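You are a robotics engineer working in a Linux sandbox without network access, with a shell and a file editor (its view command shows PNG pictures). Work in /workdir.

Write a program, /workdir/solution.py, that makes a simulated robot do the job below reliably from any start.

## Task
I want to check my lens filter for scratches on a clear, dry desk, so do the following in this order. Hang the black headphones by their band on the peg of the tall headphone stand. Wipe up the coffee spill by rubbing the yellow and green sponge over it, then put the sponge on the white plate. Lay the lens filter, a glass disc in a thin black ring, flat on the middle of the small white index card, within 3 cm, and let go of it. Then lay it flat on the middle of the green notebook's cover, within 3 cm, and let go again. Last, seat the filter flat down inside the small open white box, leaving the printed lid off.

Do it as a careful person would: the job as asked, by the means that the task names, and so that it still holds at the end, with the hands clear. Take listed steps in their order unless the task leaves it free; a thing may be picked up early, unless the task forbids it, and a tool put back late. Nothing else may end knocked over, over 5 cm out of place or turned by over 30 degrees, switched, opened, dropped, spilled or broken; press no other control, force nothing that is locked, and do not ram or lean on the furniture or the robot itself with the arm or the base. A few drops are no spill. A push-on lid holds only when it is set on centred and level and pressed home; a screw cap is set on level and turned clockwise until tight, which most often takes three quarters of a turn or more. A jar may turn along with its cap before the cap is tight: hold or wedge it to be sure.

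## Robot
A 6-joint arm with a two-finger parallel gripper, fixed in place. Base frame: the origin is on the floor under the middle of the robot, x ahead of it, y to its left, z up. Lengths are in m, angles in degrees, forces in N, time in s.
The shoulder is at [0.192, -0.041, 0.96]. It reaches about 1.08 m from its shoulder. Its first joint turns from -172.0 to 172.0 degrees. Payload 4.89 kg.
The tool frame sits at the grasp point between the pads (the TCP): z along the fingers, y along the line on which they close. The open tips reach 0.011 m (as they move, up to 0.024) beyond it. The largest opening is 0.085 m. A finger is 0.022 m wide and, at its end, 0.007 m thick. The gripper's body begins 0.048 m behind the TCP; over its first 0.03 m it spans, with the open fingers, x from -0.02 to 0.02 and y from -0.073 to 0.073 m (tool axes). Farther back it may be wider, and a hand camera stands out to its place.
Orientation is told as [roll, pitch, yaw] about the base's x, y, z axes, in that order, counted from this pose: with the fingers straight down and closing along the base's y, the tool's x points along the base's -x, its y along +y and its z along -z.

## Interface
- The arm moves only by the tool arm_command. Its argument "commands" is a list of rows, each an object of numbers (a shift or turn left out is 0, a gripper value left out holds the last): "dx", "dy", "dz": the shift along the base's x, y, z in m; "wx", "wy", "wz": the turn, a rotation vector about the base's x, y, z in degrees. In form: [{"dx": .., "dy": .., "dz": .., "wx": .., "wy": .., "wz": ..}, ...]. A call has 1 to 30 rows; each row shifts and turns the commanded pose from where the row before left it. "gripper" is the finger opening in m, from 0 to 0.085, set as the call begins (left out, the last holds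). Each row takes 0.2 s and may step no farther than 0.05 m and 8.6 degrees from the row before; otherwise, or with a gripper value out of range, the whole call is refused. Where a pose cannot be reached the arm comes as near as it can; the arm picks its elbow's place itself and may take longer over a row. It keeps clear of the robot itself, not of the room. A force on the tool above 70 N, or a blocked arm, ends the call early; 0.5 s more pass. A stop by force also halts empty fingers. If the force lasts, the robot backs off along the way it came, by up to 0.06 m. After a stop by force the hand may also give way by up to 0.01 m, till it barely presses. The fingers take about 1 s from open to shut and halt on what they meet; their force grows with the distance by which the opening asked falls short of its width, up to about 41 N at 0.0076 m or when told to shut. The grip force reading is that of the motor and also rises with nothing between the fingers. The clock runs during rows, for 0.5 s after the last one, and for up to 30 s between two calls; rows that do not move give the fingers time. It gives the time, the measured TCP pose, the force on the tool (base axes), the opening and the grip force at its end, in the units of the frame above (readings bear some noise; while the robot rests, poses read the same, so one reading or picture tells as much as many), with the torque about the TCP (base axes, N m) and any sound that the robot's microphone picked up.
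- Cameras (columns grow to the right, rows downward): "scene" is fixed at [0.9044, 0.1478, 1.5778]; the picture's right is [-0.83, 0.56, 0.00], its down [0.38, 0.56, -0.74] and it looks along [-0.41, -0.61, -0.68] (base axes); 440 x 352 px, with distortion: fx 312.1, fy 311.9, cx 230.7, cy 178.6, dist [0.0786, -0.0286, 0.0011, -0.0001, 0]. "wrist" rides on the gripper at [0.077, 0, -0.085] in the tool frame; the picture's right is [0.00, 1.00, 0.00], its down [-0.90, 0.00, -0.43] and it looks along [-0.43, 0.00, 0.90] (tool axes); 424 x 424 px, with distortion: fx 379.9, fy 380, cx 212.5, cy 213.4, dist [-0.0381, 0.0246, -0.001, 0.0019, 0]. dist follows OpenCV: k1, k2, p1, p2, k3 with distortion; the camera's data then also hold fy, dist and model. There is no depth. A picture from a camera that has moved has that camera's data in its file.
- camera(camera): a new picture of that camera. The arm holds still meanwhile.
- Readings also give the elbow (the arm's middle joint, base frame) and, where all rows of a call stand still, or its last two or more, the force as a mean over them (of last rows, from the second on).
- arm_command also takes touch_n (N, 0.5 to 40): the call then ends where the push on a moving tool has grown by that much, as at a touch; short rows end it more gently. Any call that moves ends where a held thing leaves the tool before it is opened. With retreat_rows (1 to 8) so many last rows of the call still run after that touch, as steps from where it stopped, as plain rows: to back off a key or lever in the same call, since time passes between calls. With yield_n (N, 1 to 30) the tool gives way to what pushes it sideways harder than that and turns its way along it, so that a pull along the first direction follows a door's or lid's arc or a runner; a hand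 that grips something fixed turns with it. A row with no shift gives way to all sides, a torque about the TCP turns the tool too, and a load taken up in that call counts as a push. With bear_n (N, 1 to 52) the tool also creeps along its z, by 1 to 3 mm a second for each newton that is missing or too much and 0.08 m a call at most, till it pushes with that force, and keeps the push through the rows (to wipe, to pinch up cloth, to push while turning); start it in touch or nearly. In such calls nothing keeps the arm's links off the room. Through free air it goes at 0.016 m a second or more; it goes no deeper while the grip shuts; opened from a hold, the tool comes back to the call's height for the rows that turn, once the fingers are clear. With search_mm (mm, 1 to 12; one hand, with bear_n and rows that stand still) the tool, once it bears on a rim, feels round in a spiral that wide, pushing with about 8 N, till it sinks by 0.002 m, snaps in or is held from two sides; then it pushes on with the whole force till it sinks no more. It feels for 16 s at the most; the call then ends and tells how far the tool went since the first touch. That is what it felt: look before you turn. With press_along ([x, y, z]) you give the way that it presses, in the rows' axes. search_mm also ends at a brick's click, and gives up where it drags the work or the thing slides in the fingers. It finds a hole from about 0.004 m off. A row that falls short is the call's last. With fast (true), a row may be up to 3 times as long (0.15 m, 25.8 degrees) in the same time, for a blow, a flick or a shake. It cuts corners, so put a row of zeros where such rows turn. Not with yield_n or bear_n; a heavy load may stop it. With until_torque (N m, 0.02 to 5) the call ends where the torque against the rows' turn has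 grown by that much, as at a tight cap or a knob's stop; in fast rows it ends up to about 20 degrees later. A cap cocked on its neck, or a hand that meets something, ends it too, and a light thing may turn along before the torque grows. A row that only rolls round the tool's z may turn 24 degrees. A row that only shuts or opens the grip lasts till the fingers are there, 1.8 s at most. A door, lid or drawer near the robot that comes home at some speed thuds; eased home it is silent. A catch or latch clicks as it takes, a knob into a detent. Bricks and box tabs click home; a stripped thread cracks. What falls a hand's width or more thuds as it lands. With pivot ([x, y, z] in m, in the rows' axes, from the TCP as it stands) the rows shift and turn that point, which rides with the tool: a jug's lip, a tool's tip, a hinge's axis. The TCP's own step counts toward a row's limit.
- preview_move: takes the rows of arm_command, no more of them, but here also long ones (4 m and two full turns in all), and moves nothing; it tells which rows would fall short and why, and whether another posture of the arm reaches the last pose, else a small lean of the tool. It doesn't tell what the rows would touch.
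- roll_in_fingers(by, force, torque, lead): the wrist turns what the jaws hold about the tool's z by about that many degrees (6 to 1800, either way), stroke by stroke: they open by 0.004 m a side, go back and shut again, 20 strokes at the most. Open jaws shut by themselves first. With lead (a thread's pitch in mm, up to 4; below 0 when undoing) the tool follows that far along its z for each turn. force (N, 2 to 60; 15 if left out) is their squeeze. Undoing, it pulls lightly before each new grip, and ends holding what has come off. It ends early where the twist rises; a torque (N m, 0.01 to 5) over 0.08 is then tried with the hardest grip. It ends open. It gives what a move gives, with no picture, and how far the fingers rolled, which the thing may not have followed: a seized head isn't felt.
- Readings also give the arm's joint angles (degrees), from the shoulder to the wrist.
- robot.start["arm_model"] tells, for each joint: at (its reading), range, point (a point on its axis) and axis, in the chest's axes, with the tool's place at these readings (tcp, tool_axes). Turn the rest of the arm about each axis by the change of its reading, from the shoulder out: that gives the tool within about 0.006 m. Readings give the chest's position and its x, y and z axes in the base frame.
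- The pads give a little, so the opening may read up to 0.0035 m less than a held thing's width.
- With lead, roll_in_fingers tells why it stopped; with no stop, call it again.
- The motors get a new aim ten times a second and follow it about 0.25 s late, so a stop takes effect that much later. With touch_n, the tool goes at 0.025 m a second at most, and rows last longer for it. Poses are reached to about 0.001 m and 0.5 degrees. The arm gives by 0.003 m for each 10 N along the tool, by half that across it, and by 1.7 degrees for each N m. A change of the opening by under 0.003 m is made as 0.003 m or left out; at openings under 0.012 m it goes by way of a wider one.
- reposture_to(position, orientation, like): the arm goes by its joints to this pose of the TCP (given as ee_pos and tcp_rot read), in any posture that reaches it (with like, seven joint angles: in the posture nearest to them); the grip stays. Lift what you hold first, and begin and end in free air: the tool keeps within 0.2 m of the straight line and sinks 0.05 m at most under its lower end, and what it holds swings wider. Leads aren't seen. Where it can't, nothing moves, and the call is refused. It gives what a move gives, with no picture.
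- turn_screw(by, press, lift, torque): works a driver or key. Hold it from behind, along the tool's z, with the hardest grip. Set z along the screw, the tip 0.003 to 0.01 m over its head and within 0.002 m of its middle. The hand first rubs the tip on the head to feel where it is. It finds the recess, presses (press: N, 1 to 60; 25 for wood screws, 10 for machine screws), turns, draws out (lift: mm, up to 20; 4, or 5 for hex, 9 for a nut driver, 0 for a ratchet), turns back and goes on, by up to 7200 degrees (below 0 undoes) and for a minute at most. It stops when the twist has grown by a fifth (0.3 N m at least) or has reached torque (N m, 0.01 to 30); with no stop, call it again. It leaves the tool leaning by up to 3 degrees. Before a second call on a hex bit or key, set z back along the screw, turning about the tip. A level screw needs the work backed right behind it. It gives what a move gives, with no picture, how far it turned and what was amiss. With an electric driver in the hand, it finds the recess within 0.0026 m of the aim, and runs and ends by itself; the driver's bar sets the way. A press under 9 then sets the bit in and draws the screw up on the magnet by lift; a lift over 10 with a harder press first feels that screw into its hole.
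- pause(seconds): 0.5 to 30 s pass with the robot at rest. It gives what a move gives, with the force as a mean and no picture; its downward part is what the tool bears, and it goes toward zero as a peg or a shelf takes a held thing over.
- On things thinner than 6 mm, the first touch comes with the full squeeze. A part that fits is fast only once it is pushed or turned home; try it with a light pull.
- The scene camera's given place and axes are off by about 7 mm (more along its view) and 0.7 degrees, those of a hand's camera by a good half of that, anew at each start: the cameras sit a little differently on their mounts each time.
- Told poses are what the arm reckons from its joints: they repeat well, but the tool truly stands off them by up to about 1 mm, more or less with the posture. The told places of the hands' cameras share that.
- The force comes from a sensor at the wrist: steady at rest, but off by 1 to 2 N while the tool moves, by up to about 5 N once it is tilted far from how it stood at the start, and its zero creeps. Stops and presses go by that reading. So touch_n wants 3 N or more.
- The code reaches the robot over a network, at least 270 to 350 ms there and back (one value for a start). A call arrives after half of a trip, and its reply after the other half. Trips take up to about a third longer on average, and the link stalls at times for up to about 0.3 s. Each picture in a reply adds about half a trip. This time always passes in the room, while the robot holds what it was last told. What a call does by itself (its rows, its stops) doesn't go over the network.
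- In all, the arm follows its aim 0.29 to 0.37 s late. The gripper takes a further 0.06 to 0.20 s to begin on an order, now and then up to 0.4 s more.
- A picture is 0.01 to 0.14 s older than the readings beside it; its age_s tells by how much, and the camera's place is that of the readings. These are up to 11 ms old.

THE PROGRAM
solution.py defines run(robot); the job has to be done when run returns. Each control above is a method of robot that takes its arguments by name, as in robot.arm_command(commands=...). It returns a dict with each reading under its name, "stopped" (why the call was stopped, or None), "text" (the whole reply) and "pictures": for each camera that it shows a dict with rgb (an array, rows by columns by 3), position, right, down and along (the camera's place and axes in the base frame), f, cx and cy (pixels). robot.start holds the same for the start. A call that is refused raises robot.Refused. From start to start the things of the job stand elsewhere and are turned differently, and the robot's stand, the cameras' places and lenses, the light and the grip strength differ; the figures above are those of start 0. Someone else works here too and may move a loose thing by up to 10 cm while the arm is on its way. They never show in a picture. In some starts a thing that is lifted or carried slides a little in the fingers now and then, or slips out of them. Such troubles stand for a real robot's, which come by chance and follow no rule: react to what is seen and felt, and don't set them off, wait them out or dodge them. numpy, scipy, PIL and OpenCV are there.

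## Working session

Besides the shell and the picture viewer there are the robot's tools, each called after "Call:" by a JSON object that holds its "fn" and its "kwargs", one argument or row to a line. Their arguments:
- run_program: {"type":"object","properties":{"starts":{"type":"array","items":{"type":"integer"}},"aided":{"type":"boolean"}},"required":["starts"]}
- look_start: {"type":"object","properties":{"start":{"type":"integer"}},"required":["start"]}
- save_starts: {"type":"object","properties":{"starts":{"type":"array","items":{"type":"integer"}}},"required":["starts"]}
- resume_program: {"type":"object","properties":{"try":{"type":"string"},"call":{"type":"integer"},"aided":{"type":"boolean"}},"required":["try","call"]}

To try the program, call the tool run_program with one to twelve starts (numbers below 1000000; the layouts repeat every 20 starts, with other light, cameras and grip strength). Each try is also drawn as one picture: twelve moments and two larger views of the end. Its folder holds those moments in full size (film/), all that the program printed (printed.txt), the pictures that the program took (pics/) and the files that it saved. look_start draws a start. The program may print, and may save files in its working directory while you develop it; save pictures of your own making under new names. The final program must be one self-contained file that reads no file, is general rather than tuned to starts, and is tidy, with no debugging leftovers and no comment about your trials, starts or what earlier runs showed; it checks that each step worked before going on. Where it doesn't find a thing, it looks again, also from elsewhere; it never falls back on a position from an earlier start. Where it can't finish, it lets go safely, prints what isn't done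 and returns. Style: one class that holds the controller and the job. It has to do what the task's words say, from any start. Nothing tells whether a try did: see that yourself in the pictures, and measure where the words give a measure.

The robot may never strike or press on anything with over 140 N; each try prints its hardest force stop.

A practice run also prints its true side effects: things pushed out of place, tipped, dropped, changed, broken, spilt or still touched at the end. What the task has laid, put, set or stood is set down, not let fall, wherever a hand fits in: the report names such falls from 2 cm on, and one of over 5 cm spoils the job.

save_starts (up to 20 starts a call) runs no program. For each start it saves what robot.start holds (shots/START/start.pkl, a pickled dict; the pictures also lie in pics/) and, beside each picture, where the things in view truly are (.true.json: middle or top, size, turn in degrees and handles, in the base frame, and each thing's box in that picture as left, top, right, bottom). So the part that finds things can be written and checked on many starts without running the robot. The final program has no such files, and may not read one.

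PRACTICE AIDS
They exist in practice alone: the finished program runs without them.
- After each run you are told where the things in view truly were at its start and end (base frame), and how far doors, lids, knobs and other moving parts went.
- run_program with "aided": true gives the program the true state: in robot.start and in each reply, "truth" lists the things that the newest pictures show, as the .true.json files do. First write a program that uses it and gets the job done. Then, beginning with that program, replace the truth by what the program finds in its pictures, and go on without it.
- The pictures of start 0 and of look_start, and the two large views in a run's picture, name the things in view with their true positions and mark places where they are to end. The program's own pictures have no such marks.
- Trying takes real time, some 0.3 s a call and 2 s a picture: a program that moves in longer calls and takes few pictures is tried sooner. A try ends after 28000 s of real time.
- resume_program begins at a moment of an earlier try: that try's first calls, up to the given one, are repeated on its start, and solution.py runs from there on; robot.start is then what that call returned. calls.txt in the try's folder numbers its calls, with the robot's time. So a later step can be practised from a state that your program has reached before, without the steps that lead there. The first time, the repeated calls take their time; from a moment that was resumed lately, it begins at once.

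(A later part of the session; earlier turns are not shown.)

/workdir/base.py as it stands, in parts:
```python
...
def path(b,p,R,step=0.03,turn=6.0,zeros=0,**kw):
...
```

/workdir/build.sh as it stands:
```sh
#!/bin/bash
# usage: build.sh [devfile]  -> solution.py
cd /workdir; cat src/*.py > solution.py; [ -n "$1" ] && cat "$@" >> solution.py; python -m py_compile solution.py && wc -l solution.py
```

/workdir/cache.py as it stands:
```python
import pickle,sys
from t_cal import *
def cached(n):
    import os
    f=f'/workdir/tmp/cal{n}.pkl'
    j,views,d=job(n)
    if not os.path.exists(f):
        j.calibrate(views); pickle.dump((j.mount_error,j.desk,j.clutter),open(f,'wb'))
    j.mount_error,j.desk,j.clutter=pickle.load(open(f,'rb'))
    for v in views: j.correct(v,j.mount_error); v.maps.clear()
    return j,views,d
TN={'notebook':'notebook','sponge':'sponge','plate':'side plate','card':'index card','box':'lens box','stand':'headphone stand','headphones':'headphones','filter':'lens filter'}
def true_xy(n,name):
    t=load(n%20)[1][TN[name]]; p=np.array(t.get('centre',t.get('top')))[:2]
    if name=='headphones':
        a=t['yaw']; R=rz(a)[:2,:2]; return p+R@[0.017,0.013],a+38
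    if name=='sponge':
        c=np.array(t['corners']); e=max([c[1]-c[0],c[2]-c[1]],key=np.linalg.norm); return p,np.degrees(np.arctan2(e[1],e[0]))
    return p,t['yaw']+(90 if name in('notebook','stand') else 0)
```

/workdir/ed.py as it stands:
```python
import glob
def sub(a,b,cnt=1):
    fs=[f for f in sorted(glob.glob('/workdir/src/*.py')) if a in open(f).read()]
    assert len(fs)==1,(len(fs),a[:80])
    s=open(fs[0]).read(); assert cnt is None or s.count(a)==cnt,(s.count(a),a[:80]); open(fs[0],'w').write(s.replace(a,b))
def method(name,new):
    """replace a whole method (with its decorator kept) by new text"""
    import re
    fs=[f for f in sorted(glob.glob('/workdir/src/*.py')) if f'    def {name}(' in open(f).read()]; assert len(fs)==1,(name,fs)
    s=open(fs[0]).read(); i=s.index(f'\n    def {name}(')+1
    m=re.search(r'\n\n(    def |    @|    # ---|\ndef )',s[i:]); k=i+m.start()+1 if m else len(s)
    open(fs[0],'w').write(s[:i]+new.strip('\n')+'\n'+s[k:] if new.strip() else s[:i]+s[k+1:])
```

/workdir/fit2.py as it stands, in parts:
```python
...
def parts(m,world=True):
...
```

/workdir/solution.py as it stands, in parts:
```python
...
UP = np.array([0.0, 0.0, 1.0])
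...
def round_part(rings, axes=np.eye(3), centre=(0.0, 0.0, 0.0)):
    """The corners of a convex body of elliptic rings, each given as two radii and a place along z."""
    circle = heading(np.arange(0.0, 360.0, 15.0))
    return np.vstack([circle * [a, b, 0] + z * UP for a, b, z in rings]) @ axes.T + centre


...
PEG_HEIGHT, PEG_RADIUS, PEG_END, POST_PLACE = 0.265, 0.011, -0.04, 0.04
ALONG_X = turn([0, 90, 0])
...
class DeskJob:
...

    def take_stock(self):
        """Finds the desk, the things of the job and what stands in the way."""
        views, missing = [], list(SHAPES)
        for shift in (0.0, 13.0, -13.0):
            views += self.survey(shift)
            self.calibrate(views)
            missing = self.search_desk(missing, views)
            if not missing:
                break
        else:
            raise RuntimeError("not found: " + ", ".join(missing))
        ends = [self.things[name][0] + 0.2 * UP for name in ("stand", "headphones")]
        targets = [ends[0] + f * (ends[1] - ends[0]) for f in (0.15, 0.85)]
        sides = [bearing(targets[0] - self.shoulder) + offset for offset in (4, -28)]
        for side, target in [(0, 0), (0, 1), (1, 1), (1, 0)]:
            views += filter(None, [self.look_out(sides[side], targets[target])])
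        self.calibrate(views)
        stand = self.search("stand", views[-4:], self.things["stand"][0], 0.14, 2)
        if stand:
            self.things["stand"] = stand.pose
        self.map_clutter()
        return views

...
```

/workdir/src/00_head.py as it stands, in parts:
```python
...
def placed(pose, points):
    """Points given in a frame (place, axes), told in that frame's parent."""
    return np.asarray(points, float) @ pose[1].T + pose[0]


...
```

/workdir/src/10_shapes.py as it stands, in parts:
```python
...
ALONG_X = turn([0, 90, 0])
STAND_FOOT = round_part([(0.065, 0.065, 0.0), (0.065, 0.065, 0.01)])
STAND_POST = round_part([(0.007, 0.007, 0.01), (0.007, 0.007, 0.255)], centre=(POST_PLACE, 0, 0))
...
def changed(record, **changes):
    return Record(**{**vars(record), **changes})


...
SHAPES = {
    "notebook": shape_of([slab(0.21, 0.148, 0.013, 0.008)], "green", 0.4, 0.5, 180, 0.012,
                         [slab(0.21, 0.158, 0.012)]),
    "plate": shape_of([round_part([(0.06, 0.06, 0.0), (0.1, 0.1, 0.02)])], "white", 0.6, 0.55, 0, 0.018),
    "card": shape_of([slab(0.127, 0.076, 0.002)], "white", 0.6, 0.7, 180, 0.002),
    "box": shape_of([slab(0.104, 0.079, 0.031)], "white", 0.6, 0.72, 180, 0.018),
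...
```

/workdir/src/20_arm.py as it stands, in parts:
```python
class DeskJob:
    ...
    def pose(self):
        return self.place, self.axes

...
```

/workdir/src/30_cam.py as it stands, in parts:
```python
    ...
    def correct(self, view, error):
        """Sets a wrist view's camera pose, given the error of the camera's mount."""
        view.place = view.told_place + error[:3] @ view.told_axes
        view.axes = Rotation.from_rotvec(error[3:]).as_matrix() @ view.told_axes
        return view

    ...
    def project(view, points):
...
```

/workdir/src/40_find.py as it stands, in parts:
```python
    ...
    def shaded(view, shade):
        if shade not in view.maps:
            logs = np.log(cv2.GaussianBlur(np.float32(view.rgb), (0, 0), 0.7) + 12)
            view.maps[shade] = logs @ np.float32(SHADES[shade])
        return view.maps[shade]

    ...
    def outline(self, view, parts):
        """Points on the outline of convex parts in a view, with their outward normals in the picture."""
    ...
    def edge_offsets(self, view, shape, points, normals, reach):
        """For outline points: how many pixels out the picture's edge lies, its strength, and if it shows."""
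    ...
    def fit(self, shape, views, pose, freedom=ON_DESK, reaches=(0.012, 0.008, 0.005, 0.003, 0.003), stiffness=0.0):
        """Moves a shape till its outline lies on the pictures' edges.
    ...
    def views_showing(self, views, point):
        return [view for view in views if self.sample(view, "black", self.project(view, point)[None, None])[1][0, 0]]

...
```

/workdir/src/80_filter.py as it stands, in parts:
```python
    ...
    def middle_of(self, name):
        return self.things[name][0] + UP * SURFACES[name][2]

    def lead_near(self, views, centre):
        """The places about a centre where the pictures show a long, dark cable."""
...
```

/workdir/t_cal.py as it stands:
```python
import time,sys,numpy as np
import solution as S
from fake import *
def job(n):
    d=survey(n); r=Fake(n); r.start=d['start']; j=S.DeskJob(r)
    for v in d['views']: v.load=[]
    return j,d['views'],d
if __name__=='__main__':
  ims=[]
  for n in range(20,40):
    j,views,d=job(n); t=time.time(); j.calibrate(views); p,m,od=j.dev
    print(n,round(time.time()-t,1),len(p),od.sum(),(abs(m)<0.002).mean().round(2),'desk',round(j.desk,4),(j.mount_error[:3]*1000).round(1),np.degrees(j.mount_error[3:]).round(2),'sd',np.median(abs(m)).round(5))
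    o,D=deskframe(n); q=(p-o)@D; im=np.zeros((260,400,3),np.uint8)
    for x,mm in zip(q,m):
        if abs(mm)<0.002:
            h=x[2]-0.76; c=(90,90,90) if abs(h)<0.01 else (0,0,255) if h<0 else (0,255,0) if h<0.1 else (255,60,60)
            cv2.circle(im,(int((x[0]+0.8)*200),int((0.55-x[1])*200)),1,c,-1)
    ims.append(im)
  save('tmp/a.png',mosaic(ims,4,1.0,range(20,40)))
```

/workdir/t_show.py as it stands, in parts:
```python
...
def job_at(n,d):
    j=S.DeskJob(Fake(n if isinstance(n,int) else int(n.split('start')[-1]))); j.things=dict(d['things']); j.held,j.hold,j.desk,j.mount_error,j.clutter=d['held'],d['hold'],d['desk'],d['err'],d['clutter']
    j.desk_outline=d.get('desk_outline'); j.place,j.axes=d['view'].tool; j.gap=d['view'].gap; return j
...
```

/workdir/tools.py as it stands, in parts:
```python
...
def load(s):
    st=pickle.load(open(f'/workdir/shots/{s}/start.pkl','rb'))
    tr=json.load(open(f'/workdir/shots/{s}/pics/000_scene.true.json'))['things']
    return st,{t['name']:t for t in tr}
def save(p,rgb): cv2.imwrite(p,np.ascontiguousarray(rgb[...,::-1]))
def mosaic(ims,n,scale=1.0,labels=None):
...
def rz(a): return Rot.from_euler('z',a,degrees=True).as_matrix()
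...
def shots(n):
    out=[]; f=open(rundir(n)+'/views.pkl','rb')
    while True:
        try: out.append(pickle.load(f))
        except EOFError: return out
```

View /workdir/tmp/b.png

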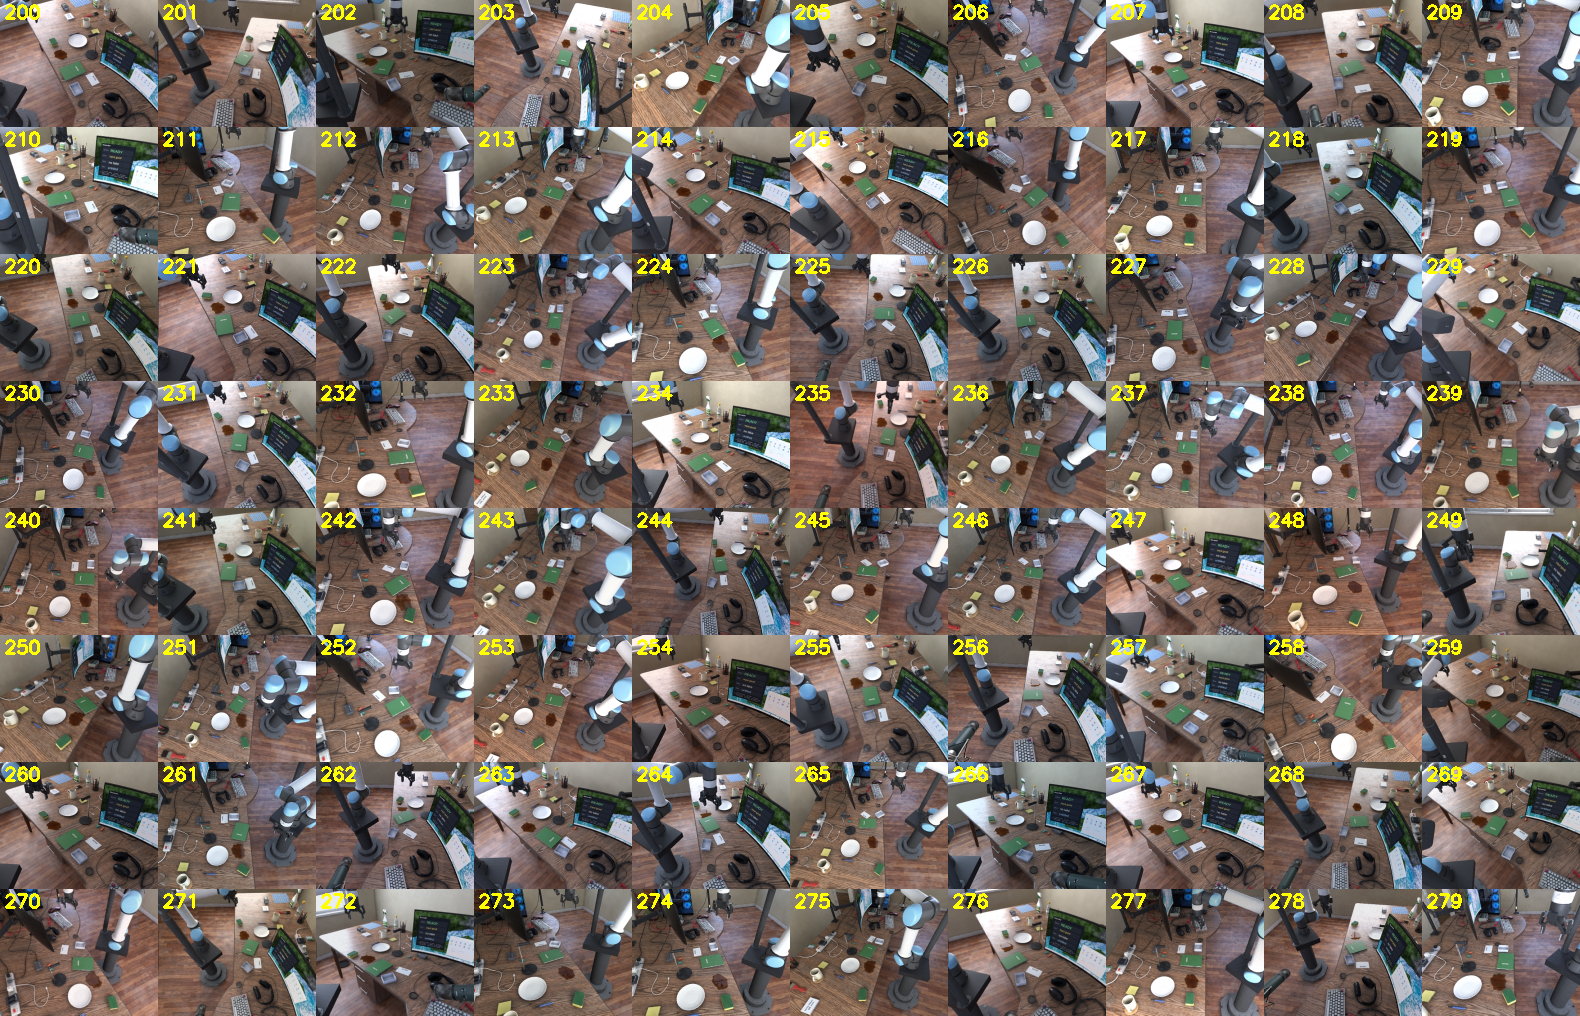

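```bash
cd /workdir; ls runs/017_start119 runs/017_start119/pics | head -30; cat > t_l2.py <<'E'
from tools import *
import glob
ims=[];L=[]
for dr in sorted(glob.glob('runs/01[3-7]_start*')):
    D=shots(dr); 
    m=np.array([d['view'].rgb[:260].mean((0,1)) for d in D[:9]]).mean(0)
    f=sorted(glob.glob(dr+'/pics/*wrist.png')); 
    print(dr,m.round(),np.log(m[0]/m[2]).round(2),np.log(m[0]/m[1]).round(2))
    if '015' in dr or '017' in dr: ims.append(D[4]['view'].rgb); L.append(dr.split('start')[-1])
save('tmp/b.png',mosaic(ims,6,0.55,L))
E
python t_l2.py
```

```text
runs/017_start119:
calls.txt
film
film.png
log.txt
pics
printed.txt
solution.py
views.pkl

runs/017_start119/pics:
000_scene.json
000_scene.png
000_wrist.json
000_wrist.png
004_wrist.json
004_wrist.png
006_wrist.json
006_wrist.png
009_wrist.json
009_wrist.png
011_wrist.json
011_wrist.png
014_wrist.json
014_wrist.png
016_wrist.json
016_wrist.png
019_wrist.json
019_wrist.png
021_wrist.json
runs/013_start0 [136. 116. 105.] 0.26 0.16
runs/013_start1 [117.  98.  90.] 0.26 0.17
runs/013_start10 [129. 101.  84.] 0.43 0.25
runs/013_start14 [122. 101.  89.] 0.31 0.19
runs/013_start15 [111.  97.  91.] 0.19 0.13
runs/013_start16 [125. 111. 100.] 0.22 0.12
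runs/013_start18 [112.  87.  78.] 0.37 0.26
runs/013_start2 [114.  98.  88.] 0.26 0.16
runs/013_start3 [126. 105.  92.] 0.31 0.18
runs/013_start7 [127. 110. 100.] 0.23 0.14
runs/013_start8 [137. 117. 108.] 0.24 0.16
runs/013_start9 [113.  97.  87.] 0.27 0.16
runs/014_start1 [116.  98.  90.] 0.26 0.17
runs/014_start10 [129. 101.  84.] 0.43 0.25
runs/014_start2 [114.  97.  88.] 0.26 0.16
runs/014_start7 [126. 110. 100.] 0.23 0.14
runs/015_start100 [164. 142. 130.] 0.23 0.14
runs/015_start103 [127. 114. 103.] 0.21 0.11
runs/015_start104 [116. 100.  89.] 0.27 0.15
runs/015_start105 [143. 117. 108.] 0.28 0.19
runs/015_start106 [117. 102.  91.] 0.25 0.14
runs/015_start107 [111.  93.  85.] 0.28 0.18
runs/015_start108 [120. 103.  93.] 0.25 0.15
runs/015_start109 [124. 110. 100.] 0.21 0.11
runs/015_start111 [109.  96.  90.] 0.2 0.12
runs/015_start112 [114.  98.  87.] 0.27 0.15
runs/017_start101 [108.  92.  83.] 0.26 0.16
runs/017_start102 [118. 106.  97.] 0.2 0.11
runs/017_start110 [118. 107.  99.] 0.18 0.1
runs/017_start113 [118. 102.  93.] 0.24 0.15
runs/017_start114 [110.  93.  85.] 0.25 0.17
runs/017_start115 [114.  96.  86.] 0.27 0.17
runs/017_start116 [90. 78. 71.] 0.24 0.14
runs/017_start117 [129. 111.  99.] 0.27 0.15
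runs/017_start118 [143. 116. 101.] 0.35 0.21
runs/017_start119 [188.  84.  50.] 1.31 0.81
runs/017_start123 [122. 102.  89.] 0.31 0.18
runs/017_start124 [121. 103.  90.] 0.3 0.17
```

View /workdir/tmp/b.png

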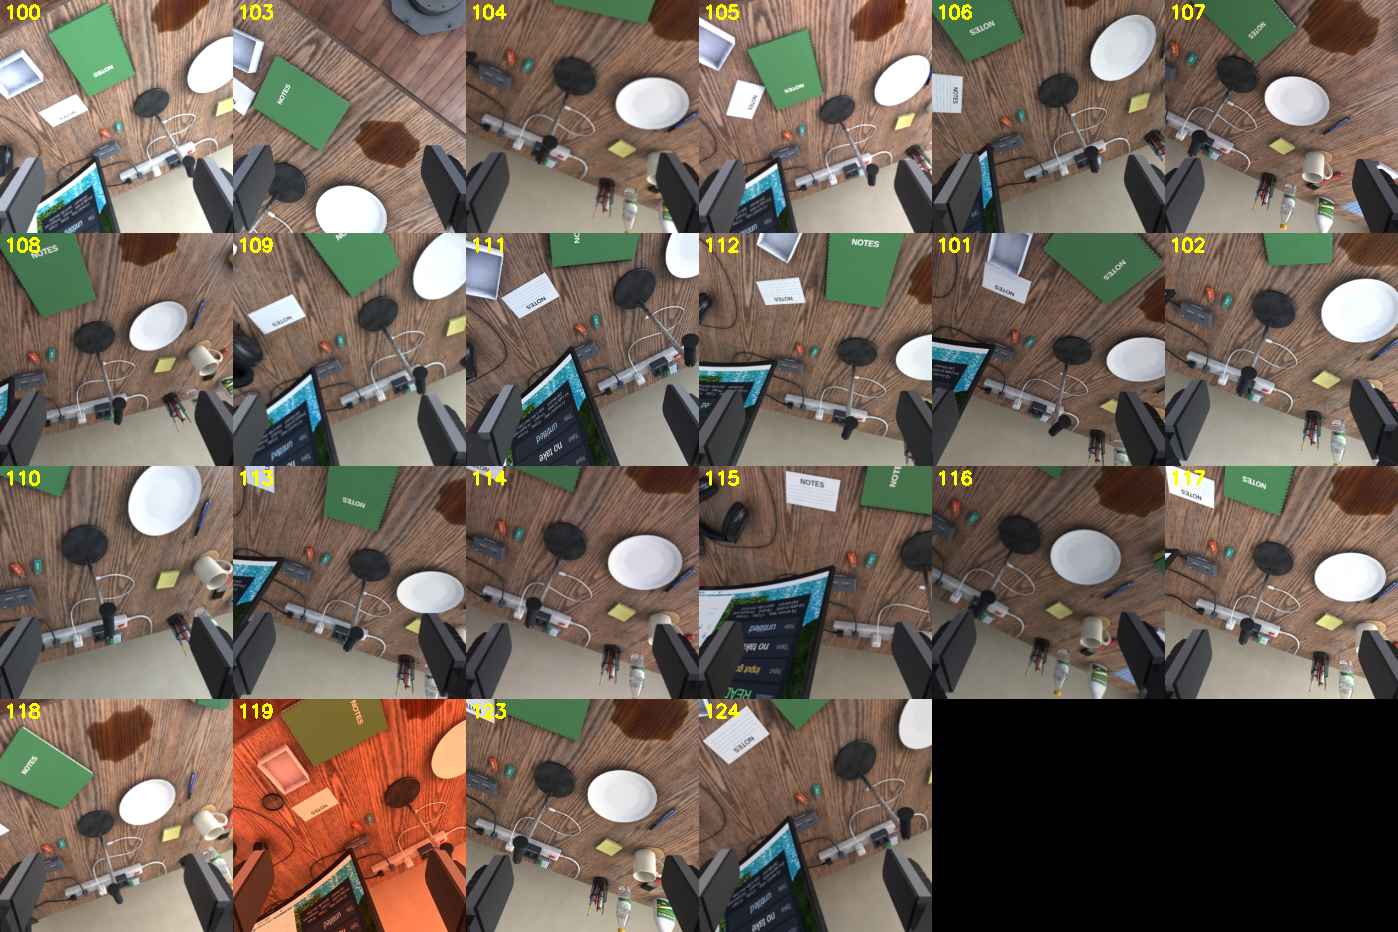

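Call:
{"fn": "save_starts", "kwargs": {
  "starts": [119]
}}

```text
shots/119: start.pkl, pics/000_scene.true.json, pics/000_wrist.true.json
```

```bash
cd /workdir; python -c "
from tools import *
st,_=load(119); D=shots(119)
save('tmp/b.png',mosaic([st['pictures']['scene']['rgb'],st['pictures']['wrist']['rgb'],D[4]['view'].rgb],3,1.0))
print(st['pictures']['wrist']['rgb'][:260].mean((0,1)))"
```

```text
[193.34860305  80.96660015  50.4408926 ]
```

View /workdir/tmp/b.png

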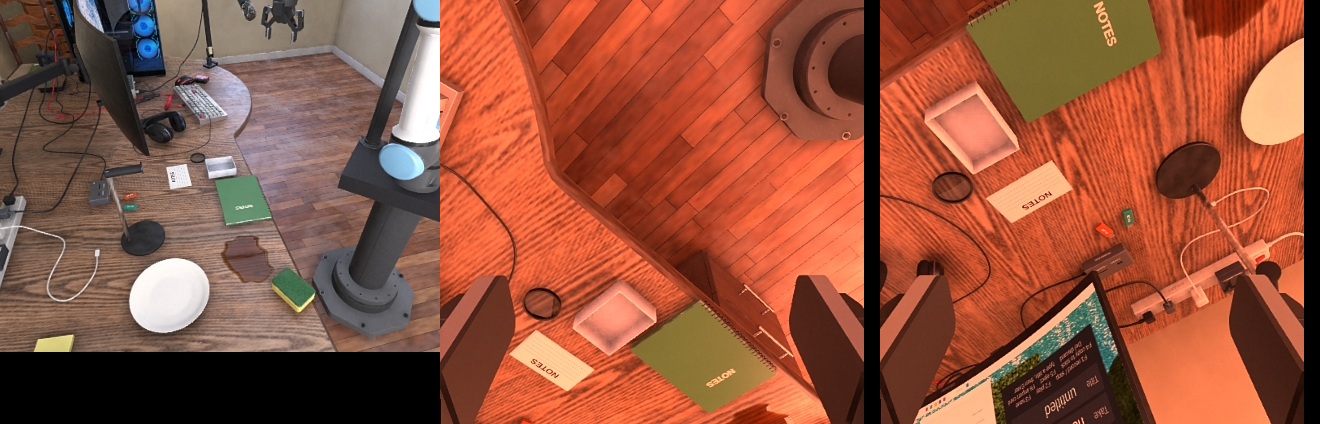

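```bash
cd /workdir; cat > t_dbg2.py <<'E'
from cache import *
from t_show import job_at
ims=[]
for n in (119,116):
    D=shots(n); d=D[-1]; j=job_at(n,d); V=[j.correct(x['view'],d['err']) for x in D[:9]]
    print(d['err'],j.desk)
    for v in V: v.maps={}
    p,yaw=true_xy(n,'stand'); pose=(np.r_[p,j.desk],rz(yaw)); sh=S.SHAPES['stand']; sh=S.changed(sh,parts=sh.parts[:1])
    show=j.views_showing(V,pose[0]); f=j.fit(sh,show,pose)
    for v in show[:2]:
        P,N=j.outline(v,[S.placed(f.pose,q) for q in sh.parts]); off,st,shown,sc=j.edge_offsets(v,sh,P,N,0.003)
        print(np.round(off[shown][::4],1),np.round(st[shown][::4],1))
        c=np.int32(j.project(v,f.pose[0])); 
        crop=lambda im: cv2.resize(cv2.getRectSubPix(im,(110,110),tuple(map(float,c))),None,fx=3,fy=3,interpolation=cv2.INTER_NEAREST)
        s=j.shaded(v,'black'); s=np.uint8(np.clip((s-np.median(s))*100+100,0,255))
        ims+=[crop(v.rgb),crop(np.dstack([s]*3))]
save('tmp/b.png',mosaic(ims,4))
E
python t_dbg2.py
```

```text
[ 0.0010625   0.00279704  0.00464033 -0.00193417  0.00324751 -0.00225042] 0.761315669501778
[-2.2 -2.2 -2.2 -3.  -2.2 -2.6 -2.2 -0.6 -0.7 -1.  -0.5 -0.5  0.1  0.1
 -0.  -0.  -1.9] [0.9 0.9 0.9 0.2 0.8 1.  0.8 0.7 0.8 1.  1.  1.  0.9 0.7 0.9 0.9 0.9]
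[ 0.   0.5 -1.4 -2.6 -3.  -1.1  0.4 -0.5 -0.5 -0.3 -0. ] [0.8 0.9 0.9 0.4 0.8 0.9 0.9 1.  1.  0.7 0.6]
[ 0.00032007  0.00679048 -0.00413437 -0.0070586  -0.00756268  0.00287431] 0.7604287814205041
[-1.  -1.1 -0.8 -0.9 -0.7 -0.4 -1.2 -0.6 -1.9 -1.7 -1.6 -1.5 -1.6 -1.6
 -1.6 -1.6] [1.  1.  0.9 1.  0.8 0.7 0.8 1.  1.  1.  1.  0.8 0.6 1.  1.  1. ]
[-1.1 -1.2 -0.7 -0.5 -0.3  0.8 -0.9 -0.7 -1.2 -1.9 -2.  -2.2 -2.5 -2.2
 -1.6 -0.8 -0.1  0.1 -0.1  0.1 -0.9] [1.  1.  0.8 0.7 0.8 0.6 0.9 1.  1.  1.  1.  0.7 1.  0.7 1.  0.8 0.7 0.9
 0.8 1.  1. ]
```

View /workdir/tmp/b.png

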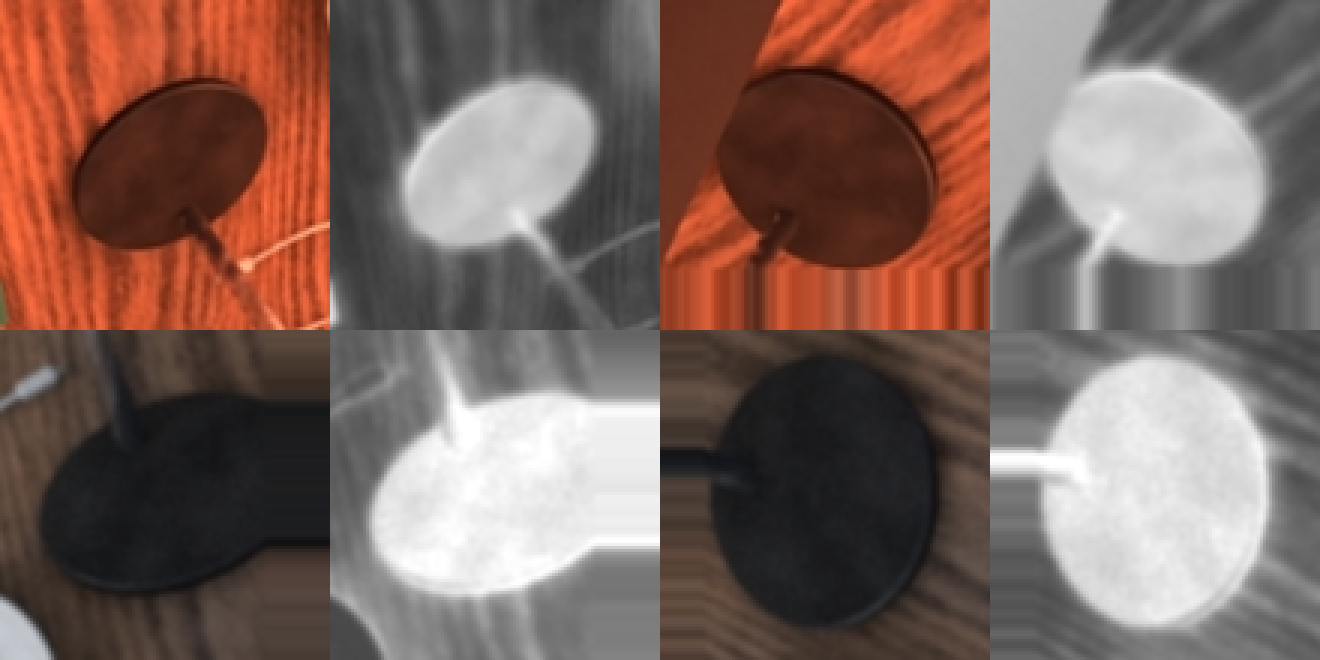

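Call:
{"fn": "save_starts", "kwargs": {
  "starts": [300,301,302,303,304,305,306,307,308,309,310,311,312,313,314,315,316,317,318,319]
}}

```text
shots/300: start.pkl, pics/000_scene.true.json, pics/000_wrist.true.json
shots/301: start.pkl, pics/000_scene.true.json, pics/000_wrist.true.json
shots/302: start.pkl, pics/000_scene.true.json, pics/000_wrist.true.json
shots/303: start.pkl, pics/000_scene.true.json, pics/000_wrist.true.json
shots/304: start.pkl, pics/000_scene.true.json, pics/000_wrist.true.json
shots/305: start.pkl, pics/000_scene.true.json, pics/000_wrist.true.json
shots/306: start.pkl, pics/000_scene.true.json, pics/000_wrist.true.json
shots/307: start.pkl, pics/000_scene.true.json, pics/000_wrist.true.json
shots/308: start.pkl, pics/000_scene.true.json, pics/000_wrist.true.json
shots/309: start.pkl, pics/000_scene.true.json, pics/000_wrist.true.json
shots/310: start.pkl, pics/000_scene.true.json, pics/000_wrist.true.json
shots/311: start.pkl, pics/000_scene.true.json, pics/000_wrist.true.json
shots/312: start.pkl, pics/000_scene.true.json, pics/000_wrist.true.json
shots/313: start.pkl, pics/000_scene.true.json, pics/000_wrist.true.json
shots/314: start.pkl, pics/000_scene.true.json, pics/000_wrist.true.json
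shots/315: start.pkl, pics/000_scene.true.json, pics/000_wrist.true.json
shots/316: start.pkl, pics/000_scene.true.json, pics/000_wrist.true.json
shots/317: start.pkl, pics/000_scene.true.json, pics/000_wrist.true.json
shots/318: start.pkl, pics/000_scene.true.json, pics/000_wrist.true.json
shots/319: start.pkl, pics/000_scene.true.json, pics/000_wrist.true.json
```

Call:
{"fn": "save_starts", "kwargs": {
  "starts": [320,321,322,323,324,325,326,327,328,329,330,331,332,333,334,335,336,337,338,339]
}}

```text
shots/320: start.pkl, pics/000_scene.true.json, pics/000_wrist.true.json
shots/321: start.pkl, pics/000_scene.true.json, pics/000_wrist.true.json
shots/322: start.pkl, pics/000_scene.true.json, pics/000_wrist.true.json
shots/323: start.pkl, pics/000_scene.true.json, pics/000_wrist.true.json
shots/324: start.pkl, pics/000_scene.true.json, pics/000_wrist.true.json
shots/325: start.pkl, pics/000_scene.true.json, pics/000_wrist.true.json
shots/326: start.pkl, pics/000_scene.true.json, pics/000_wrist.true.json
shots/327: start.pkl, pics/000_scene.true.json, pics/000_wrist.true.json
shots/328: start.pkl, pics/000_scene.true.json, pics/000_wrist.true.json
shots/329: start.pkl, pics/000_scene.true.json, pics/000_wrist.true.json
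shots/330: start.pkl, pics/000_scene.true.json, pics/000_wrist.true.json
shots/331: start.pkl, pics/000_scene.true.json, pics/000_wrist.true.json
shots/332: start.pkl, pics/000_scene.true.json, pics/000_wrist.true.json
shots/333: start.pkl, pics/000_scene.true.json, pics/000_wrist.true.json
shots/334: start.pkl, pics/000_scene.true.json, pics/000_wrist.true.json
shots/335: start.pkl, pics/000_scene.true.json, pics/000_wrist.true.json
shots/336: start.pkl, pics/000_scene.true.json, pics/000_wrist.true.json
shots/337: start.pkl, pics/000_scene.true.json, pics/000_wrist.true.json
shots/338: start.pkl, pics/000_scene.true.json, pics/000_wrist.true.json
shots/339: start.pkl, pics/000_scene.true.json, pics/000_wrist.true.json
```

Call:
{"fn": "save_starts", "kwargs": {
  "starts": [340,341,342,343,344,345,346,347,348,349,350,351,352,353,354,355,356,357,358,359]
}}

```text
shots/340: start.pkl, pics/000_scene.true.json, pics/000_wrist.true.json
shots/341: start.pkl, pics/000_scene.true.json, pics/000_wrist.true.json
shots/342: start.pkl, pics/000_scene.true.json, pics/000_wrist.true.json
shots/343: start.pkl, pics/000_scene.true.json, pics/000_wrist.true.json
shots/344: start.pkl, pics/000_scene.true.json, pics/000_wrist.true.json
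shots/345: start.pkl, pics/000_scene.true.json, pics/000_wrist.true.json
shots/346: start.pkl, pics/000_scene.true.json, pics/000_wrist.true.json
shots/347: start.pkl, pics/000_scene.true.json, pics/000_wrist.true.json
shots/348: start.pkl, pics/000_scene.true.json, pics/000_wrist.true.json
shots/349: start.pkl, pics/000_scene.true.json, pics/000_wrist.true.json
shots/350: start.pkl, pics/000_scene.true.json, pics/000_wrist.true.json
shots/351: start.pkl, pics/000_scene.true.json, pics/000_wrist.true.json
shots/352: start.pkl, pics/000_scene.true.json, pics/000_wrist.true.json
shots/353: start.pkl, pics/000_scene.true.json, pics/000_wrist.true.json
shots/354: start.pkl, pics/000_scene.true.json, pics/000_wrist.true.json
shots/355: start.pkl, pics/000_scene.true.json, pics/000_wrist.true.json
shots/356: start.pkl, pics/000_scene.true.json, pics/000_wrist.true.json
shots/357: start.pkl, pics/000_scene.true.json, pics/000_wrist.true.json
shots/358: start.pkl, pics/000_scene.true.json, pics/000_wrist.true.json
shots/359: start.pkl, pics/000_scene.true.json, pics/000_wrist.true.json
```

Call:
{"fn": "save_starts", "kwargs": {
  "starts": [360,361,362,363,364,365,366,367,368,369,370,371,372,373,374,375,376,377,378,379]
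}}

```text
shots/360: start.pkl, pics/000_scene.true.json, pics/000_wrist.true.json
shots/361: start.pkl, pics/000_scene.true.json, pics/000_wrist.true.json
shots/362: start.pkl, pics/000_scene.true.json, pics/000_wrist.true.json
shots/363: start.pkl, pics/000_scene.true.json, pics/000_wrist.true.json
shots/364: start.pkl, pics/000_scene.true.json, pics/000_wrist.true.json
shots/365: start.pkl, pics/000_scene.true.json, pics/000_wrist.true.json
shots/366: start.pkl, pics/000_scene.true.json, pics/000_wrist.true.json
shots/367: start.pkl, pics/000_scene.true.json, pics/000_wrist.true.json
shots/368: start.pkl, pics/000_scene.true.json, pics/000_wrist.true.json
shots/369: start.pkl, pics/000_scene.true.json, pics/000_wrist.true.json
shots/370: start.pkl, pics/000_scene.true.json, pics/000_wrist.true.json
shots/371: start.pkl, pics/000_scene.true.json, pics/000_wrist.true.json
shots/372: start.pkl, pics/000_scene.true.json, pics/000_wrist.true.json
shots/373: start.pkl, pics/000_scene.true.json, pics/000_wrist.true.json
shots/374: start.pkl, pics/000_scene.true.json, pics/000_wrist.true.json
shots/375: start.pkl, pics/000_scene.true.json, pics/000_wrist.true.json
shots/376: start.pkl, pics/000_scene.true.json, pics/000_wrist.true.json
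shots/377: start.pkl, pics/000_scene.true.json, pics/000_wrist.true.json
shots/378: start.pkl, pics/000_scene.true.json, pics/000_wrist.true.json
shots/379: start.pkl, pics/000_scene.true.json, pics/000_wrist.true.json
```

Call:
{"fn": "save_starts", "kwargs": {
  "starts": [380,381,382,383,384,385,386,387,388,389,390,391,392,393,394,395,396,397,398,399]
}}

```text
shots/380: start.pkl, pics/000_scene.true.json, pics/000_wrist.true.json
shots/381: start.pkl, pics/000_scene.true.json, pics/000_wrist.true.json
shots/382: start.pkl, pics/000_scene.true.json, pics/000_wrist.true.json
shots/383: start.pkl, pics/000_scene.true.json, pics/000_wrist.true.json
shots/384: start.pkl, pics/000_scene.true.json, pics/000_wrist.true.json
shots/385: start.pkl, pics/000_scene.true.json, pics/000_wrist.true.json
shots/386: start.pkl, pics/000_scene.true.json, pics/000_wrist.true.json
shots/387: start.pkl, pics/000_scene.true.json, pics/000_wrist.true.json
shots/388: start.pkl, pics/000_scene.true.json, pics/000_wrist.true.json
shots/389: start.pkl, pics/000_scene.true.json, pics/000_wrist.true.json
shots/390: start.pkl, pics/000_scene.true.json, pics/000_wrist.true.json
shots/391: start.pkl, pics/000_scene.true.json, pics/000_wrist.true.json
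shots/392: start.pkl, pics/000_scene.true.json, pics/000_wrist.true.json
shots/393: start.pkl, pics/000_scene.true.json, pics/000_wrist.true.json
shots/394: start.pkl, pics/000_scene.true.json, pics/000_wrist.true.json
shots/395: start.pkl, pics/000_scene.true.json, pics/000_wrist.true.json
shots/396: start.pkl, pics/000_scene.true.json, pics/000_wrist.true.json
shots/397: start.pkl, pics/000_scene.true.json, pics/000_wrist.true.json
shots/398: start.pkl, pics/000_scene.true.json, pics/000_wrist.true.json
shots/399: start.pkl, pics/000_scene.true.json, pics/000_wrist.true.json
```

Call:
{"fn": "save_starts", "kwargs": {
  "starts": [400,401,402,403,404,405,406,407,408,409,410,411,412,413,414,415,416,417,418,419]
}}

```text
shots/400: start.pkl, pics/000_scene.true.json, pics/000_wrist.true.json
shots/401: start.pkl, pics/000_scene.true.json, pics/000_wrist.true.json
shots/402: start.pkl, pics/000_scene.true.json, pics/000_wrist.true.json
shots/403: start.pkl, pics/000_scene.true.json, pics/000_wrist.true.json
shots/404: start.pkl, pics/000_scene.true.json, pics/000_wrist.true.json
shots/405: start.pkl, pics/000_scene.true.json, pics/000_wrist.true.json
shots/406: start.pkl, pics/000_scene.true.json, pics/000_wrist.true.json
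shots/407: start.pkl, pics/000_scene.true.json, pics/000_wrist.true.json
shots/408: start.pkl, pics/000_scene.true.json, pics/000_wrist.true.json
shots/409: start.pkl, pics/000_scene.true.json, pics/000_wrist.true.json
shots/410: start.pkl, pics/000_scene.true.json, pics/000_wrist.true.json
shots/411: start.pkl, pics/000_scene.true.json, pics/000_wrist.true.json
shots/412: start.pkl, pics/000_scene.true.json, pics/000_wrist.true.json
shots/413: start.pkl, pics/000_scene.true.json, pics/000_wrist.true.json
shots/414: start.pkl, pics/000_scene.true.json, pics/000_wrist.true.json
shots/415: start.pkl, pics/000_scene.true.json, pics/000_wrist.true.json
shots/416: start.pkl, pics/000_scene.true.json, pics/000_wrist.true.json
shots/417: start.pkl, pics/000_scene.true.json, pics/000_wrist.true.json
shots/418: start.pkl, pics/000_scene.true.json, pics/000_wrist.true.json
shots/419: start.pkl, pics/000_scene.true.json, pics/000_wrist.true.json
```

```bash
cd /workdir; cat > t_light.py <<'E'
from tools import *
import glob,os
R=[]
for n in sorted(int(os.path.basename(d)) for d in glob.glob('shots/*') if os.path.basename(d).isdigit()):
    st,_=load(n); w=st['pictures']['wrist']['rgb'].astype(float); s=st['pictures']['scene']['rgb'].astype(float)
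    m=w[:260].mean((0,1)); g=cv2.cvtColor(np.uint8(w),cv2.COLOR_RGB2GRAY).astype(float)
    lap=np.abs(cv2.Laplacian(g,cv2.CV_64F))[:260].mean()/g[:260].mean(); ms=s.mean((0,1))
    f=g[340:400,:25]; noise=np.median(np.abs(f-cv2.GaussianBlur(f,(0,0),1.5)))
    R.append((n,np.log(m[0]/m[2]),np.log(m[1]**2/m[0]/m[2]),m[1],(w[:260,:,0]>250).mean(),lap,noise,np.log(ms[0]/ms[2]),st['pictures']['wrist']['f'],st['pictures']['wrist']['rgb'].shape[0]))
R=np.array(R); pick=[]
for c,name in enumerate(('R/B','green','bright','sat','sharp','noise','sceneRB','f','size'),1):
    o=R[np.argsort(R[:,c])]; print(name,'low',' '.join(f'{r[0]:.0f}:{r[c]:.2f}' for r in o[:4]),' high',' '.join(f'{r[0]:.0f}:{r[c]:.2f}' for r in o[-4:]))
    if c<7: pick+=[int(o[i,0]) for i in ((0,1,-2,-1) if c not in (4,6) else (-2,-1))]
pick=list(dict.fromkeys(pick))
save('tmp/b.png',mosaic([load(n)[0]['pictures']['wrist']['rgb'] for n in pick],6,0.55,pick))
E
python t_light.py
cat > t_stand2.py <<'E'
from cache import *
from t_show import job_at
from solution import round_part,ALONG_X,UP,PEG_END,PEG_HEIGHT
C=[]
for n in (119,100,101,102,104,105,108,109,114,116,124,117):
    D=shots(n); K=[d for d in D if 'take_stock' in d['who'] or 'survey' in d['who']]
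    d=D[min(len(K),len(D)-1)]; j=job_at(n,d); V=[j.correct(x['view'],d['err']) for x in K[:13]]
    for v in V: v.maps={}
    p,yaw=true_xy(n,'stand'); C.append((j,V,(np.r_[p,j.desk],rz(yaw))))
sh=S.SHAPES['stand']
for r,h in((.065,.01),(.064,.01),(.063,.01),(.062,.01),(.063,.008),(.063,.012)):
    print('foot',r,h,np.round([j.fit(S.changed(sh,parts=[round_part([(r,r,0),(r,r,h)])]),j.views_showing(V,p[0]),p).support for j,V,p in C],2))
for r,l in((.011,.0157),(.010,.0147),(.009,.0137),(.01,.0137),(.009,.0147)):
    parts=[round_part([(r,r,x) for x in (PEG_END,0.046)],ALONG_X,UP*PEG_HEIGHT),round_part([(l,l,x) for x in (PEG_END,PEG_END+.003)],ALONG_X,UP*(PEG_HEIGHT+.002))]
    print('peg',r,l,np.round([j.fit(S.changed(sh,parts=parts),V,p).support for j,V,p in C],2))
E
python t_stand2.py
```

```text
R/B low 243:0.08 246:0.11 103:0.12 228:0.12  high 18:0.43 10:0.44 239:0.46 119:1.34
green low 119:-0.40 319:-0.18 18:-0.18 19:-0.17  high 316:0.09 262:0.10 336:0.10 397:0.12
bright low 238:76.31 368:76.71 216:76.96 319:77.09  high 384:134.44 367:135.26 347:135.46 307:136.36
sat low 1:0.00 2:0.00 3:0.00 4:0.00  high 267:0.05 235:0.05 10:0.06 119:0.15
sharp low 279:0.04 219:0.04 419:0.04 277:0.04  high 202:0.12 262:0.13 356:0.14 103:0.17
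noise low 327:0.43 381:0.59 237:0.65 329:0.65  high 276:2.95 234:2.96 249:3.08 220:3.22
sceneRB low 266:-0.04 218:-0.01 390:-0.00 264:0.00  high 235:0.29 376:0.29 325:0.30 248:0.35
f low 0:379.90 1:379.90 2:379.90 3:379.90  high 416:379.90 417:379.90 418:379.90 419:379.90
size low 0:424.00 1:424.00 2:424.00 3:424.00  high 416:424.00 417:424.00 418:424.00 419:424.00
foot 0.065 0.01 [0.57 0.92 0.78 0.9  0.77 0.83 0.81 0.76 0.83 0.69 0.75 0.94]
foot 0.064 0.01 [0.76 0.94 0.87 0.91 0.86 0.92 0.91 0.91 0.89 0.86 0.89 0.94]
foot 0.063 0.01 [0.85 0.94 0.86 0.91 0.85 0.92 0.9  0.91 0.89 0.86 0.88 0.92]
foot 0.062 0.01 [0.85 0.92 0.84 0.84 0.79 0.91 0.89 0.89 0.82 0.81 0.85 0.81]
foot 0.063 0.008 [0.85 0.93 0.86 0.9  0.84 0.92 0.91 0.9  0.87 0.86 0.87 0.92]
foot 0.063 0.012 [0.74 0.94 0.86 0.91 0.86 0.92 0.91 0.91 0.89 0.86 0.89 0.93]
peg 0.011 0.0157 [0.88 0.92 0.8  0.81 0.81 0.95 0.92 0.89 0.81 0.84 0.89 0.88]
peg 0.01 0.0147 [0.9  0.9  0.8  0.77 0.83 0.92 0.9  0.9  0.84 0.86 0.89 0.85]
peg 0.009 0.0137 [0.81 0.82 0.72 0.7  0.81 0.88 0.88 0.8  0.79 0.84 0.87 0.77]
peg 0.01 0.0137 [0.86 0.88 0.78 0.75 0.83 0.92 0.89 0.87 0.83 0.83 0.87 0.82]
peg 0.009 0.0147 [0.89 0.9  0.77 0.75 0.82 0.92 0.9  0.88 0.85 0.84 0.91 0.81]
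```

View /workdir/tmp/b.png

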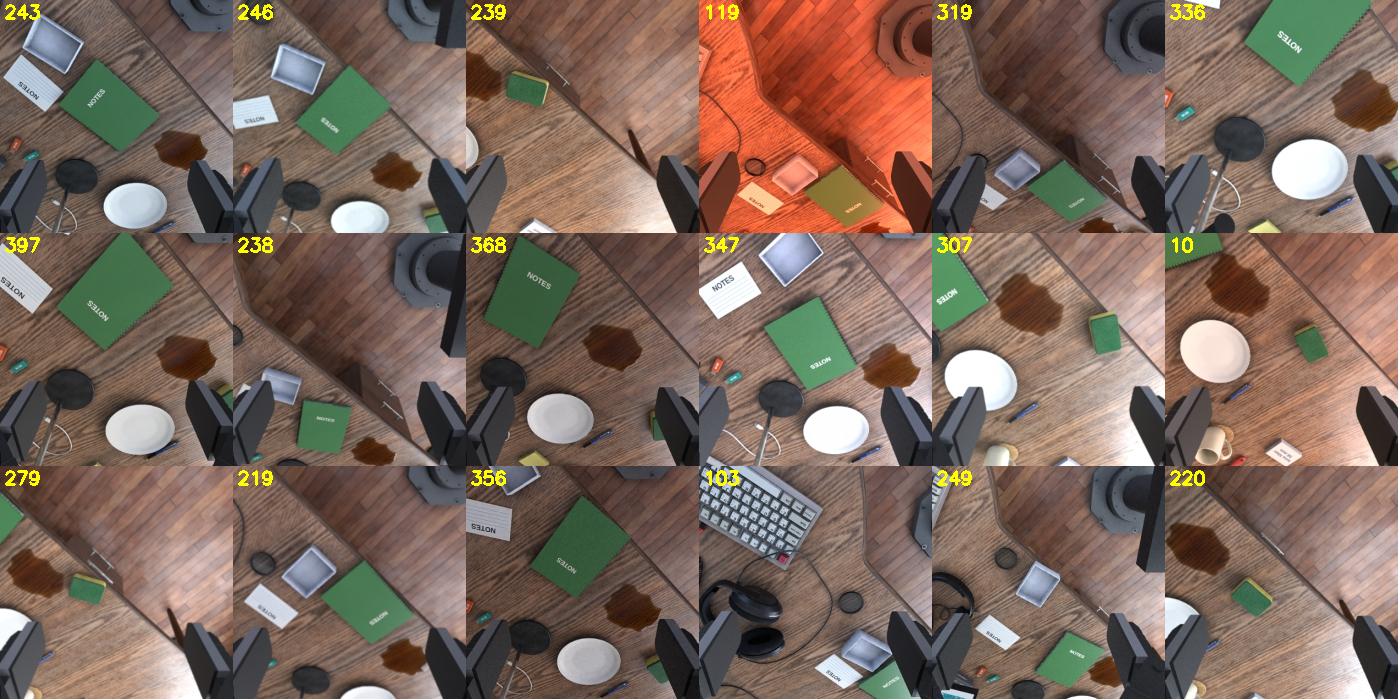

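```bash
cd /workdir; python - <<'E'
from ed import *
sub("STAND_FOOT = round_part([(0.065, 0.065, 0.0), (0.065, 0.065, 0.01)])","STAND_FOOT = round_part([(0.0633, 0.0633, 0.0), (0.0633, 0.0633, 0.01)])")
E
./build.sh; tail -32 runs/017_start101/log.txt | cut -c1-200; python t_show.py -p 101:-1,-2,-3,-5
```

```text
1518 solution.py
233.4 lay_down<lay_sponge<put_sponge_on_plate 9  p [ 0.8526 -0.3156  0.8937] F [-0.8, 0.3, -0.2] gap 0.0803 0.0 q [-30  56  41  98  89  29]  
236.0 travel<look_at<find 8  p [ 0.8365 -0.3552  1.0129] F [0.0, 0.4, -0.5] gap 0.0803 0.1 q [-39  60  18  72  70  71]  
PIC 27 look_at<find<put_sponge_on_plate<work
  notice plate 0.0009 [ 0.8525 -0.3151  0.7594] -2
  notice sponge 0.0014 [ 0.8518 -0.3166  0.7655] 119
240.8 travel<look_at<find 16  p [ 0.4598 -0.6227  0.9513] F [0.2, 1.3, -0.2] gap 0.0803 0.0 q [-74  37  67  98  71  69]  
PIC 28 look_at<find<free_place_on<move_filter
  notice card 0.0024 [ 0.4932 -0.5953  0.7594] 46
242.5 travel<look_at<find 1  p [ 0.459  -0.6209  0.9537] F [0.2, 0.3, -0.5] gap 0.0803 0.1 q [-74  37  67  98  71  68]  
PIC 29 look_at<find<free_place_on<move_filter
  notice card 0.0001 [ 0.4932 -0.5952  0.7594] 46
244.1 travel<look_at<find 1  p [ 0.4588 -0.6202  0.9523] F [-0.2, 0.5, -0.6] gap 0.0803 0.1 q [-74  37  68  98  70  68]  
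PIC 30 look_at<find<free_place_on<move_filter
  notice card 0.0002 [ 0.4932 -0.595   0.7594] 46
245.7 travel<look_at<find 1  p [ 0.4587 -0.6201  0.9534] F [-0.1, 0.9, -1.1] gap 0.0803 0.0 q [-74  37  68  98  70  68]  
PIC 31 look_at<find<free_place_on<move_filter
  notice card 0.0003 [ 0.4934 -0.5952  0.7594] 46
TRACE Traceback (most recent call last):
  File "solution.py", line 1509, in work
    step()
    ~~~~^^
  File "solution.py", line 1504, in <lambda>
    ("lay the filter on the card", lambda: self.move_filter("card")),
                                           ~~~~~~~~~~~~~~~~^^^^^^^^
  File "solution.py", line 1472, in move_filter
    offset, lead = self.free_place_on(name)
                   ~~~~~~~~~~~~~~~~~~^^^^^^
  File "solution.py", line 1386, in free_place_on
    raise RuntimeError(f"the headphones' lead lies across the {name}")
RuntimeError: the headphones' lead lies across the card

247.8 travel<<genexpr><clear_off<_co2 4  p [ 0.4584 -0.6195  1.1025] F [0.3, 1.0, -1.2] gap 0.0803 0.1 q [-74  35  49  77  70  68]  
```

View /workdir/tmp/a.png

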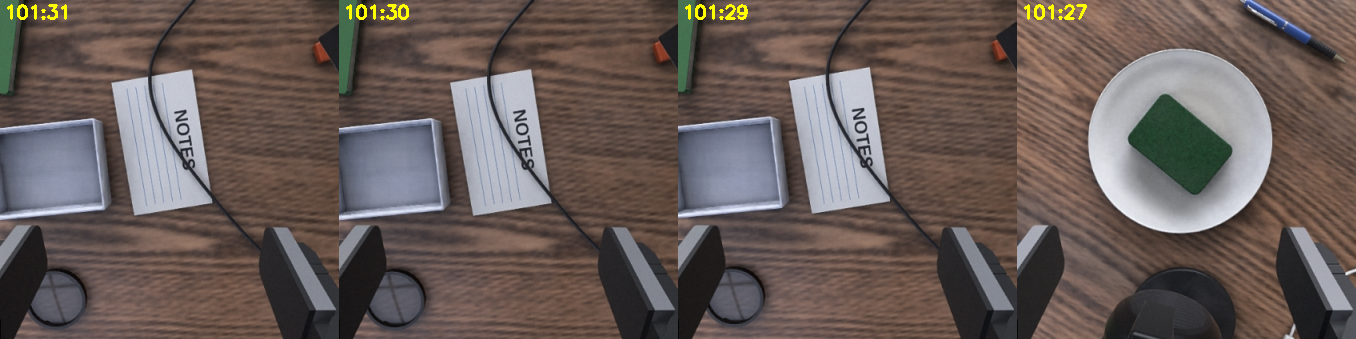

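```bash
cd /workdir; cat > t_dbg2.py <<'E'
from cache import *
from t_show import job_at
import sys
ims=[]
for n in (101,1,112):
    D=shots(n); d=[x for x in D if 'free_place_on' in x['who']][0]; j=job_at(n,d); m=j.middle_of('card'); lead=j.lead_near([d['view']],m)
    im=np.full((520,520,3),255,np.uint8); px=lambda p:(int(260+(p[0]-m[0])*700),int(260-(p[1]-m[1])*700))
    for p in j.clutter: cv2.circle(im,px(p),2,(255,0,0) if p[2]>j.desk+.13 else (255,160,0),-1)
    for k,pose in j.things.items():
        for p in S.placed(pose,S.SHAPES[k].skin): cv2.circle(im,px(p),1,(0,150,0),-1)
    for p in lead: cv2.circle(im,px(p),1,(0,0,0),-1)
    cv2.line(im,px(m),px(j.shoulder),(0,0,255),1); ims.append(im)
save('tmp/b.png',mosaic(ims,3))
E
python t_dbg2.py
```

```text
(no output)
```

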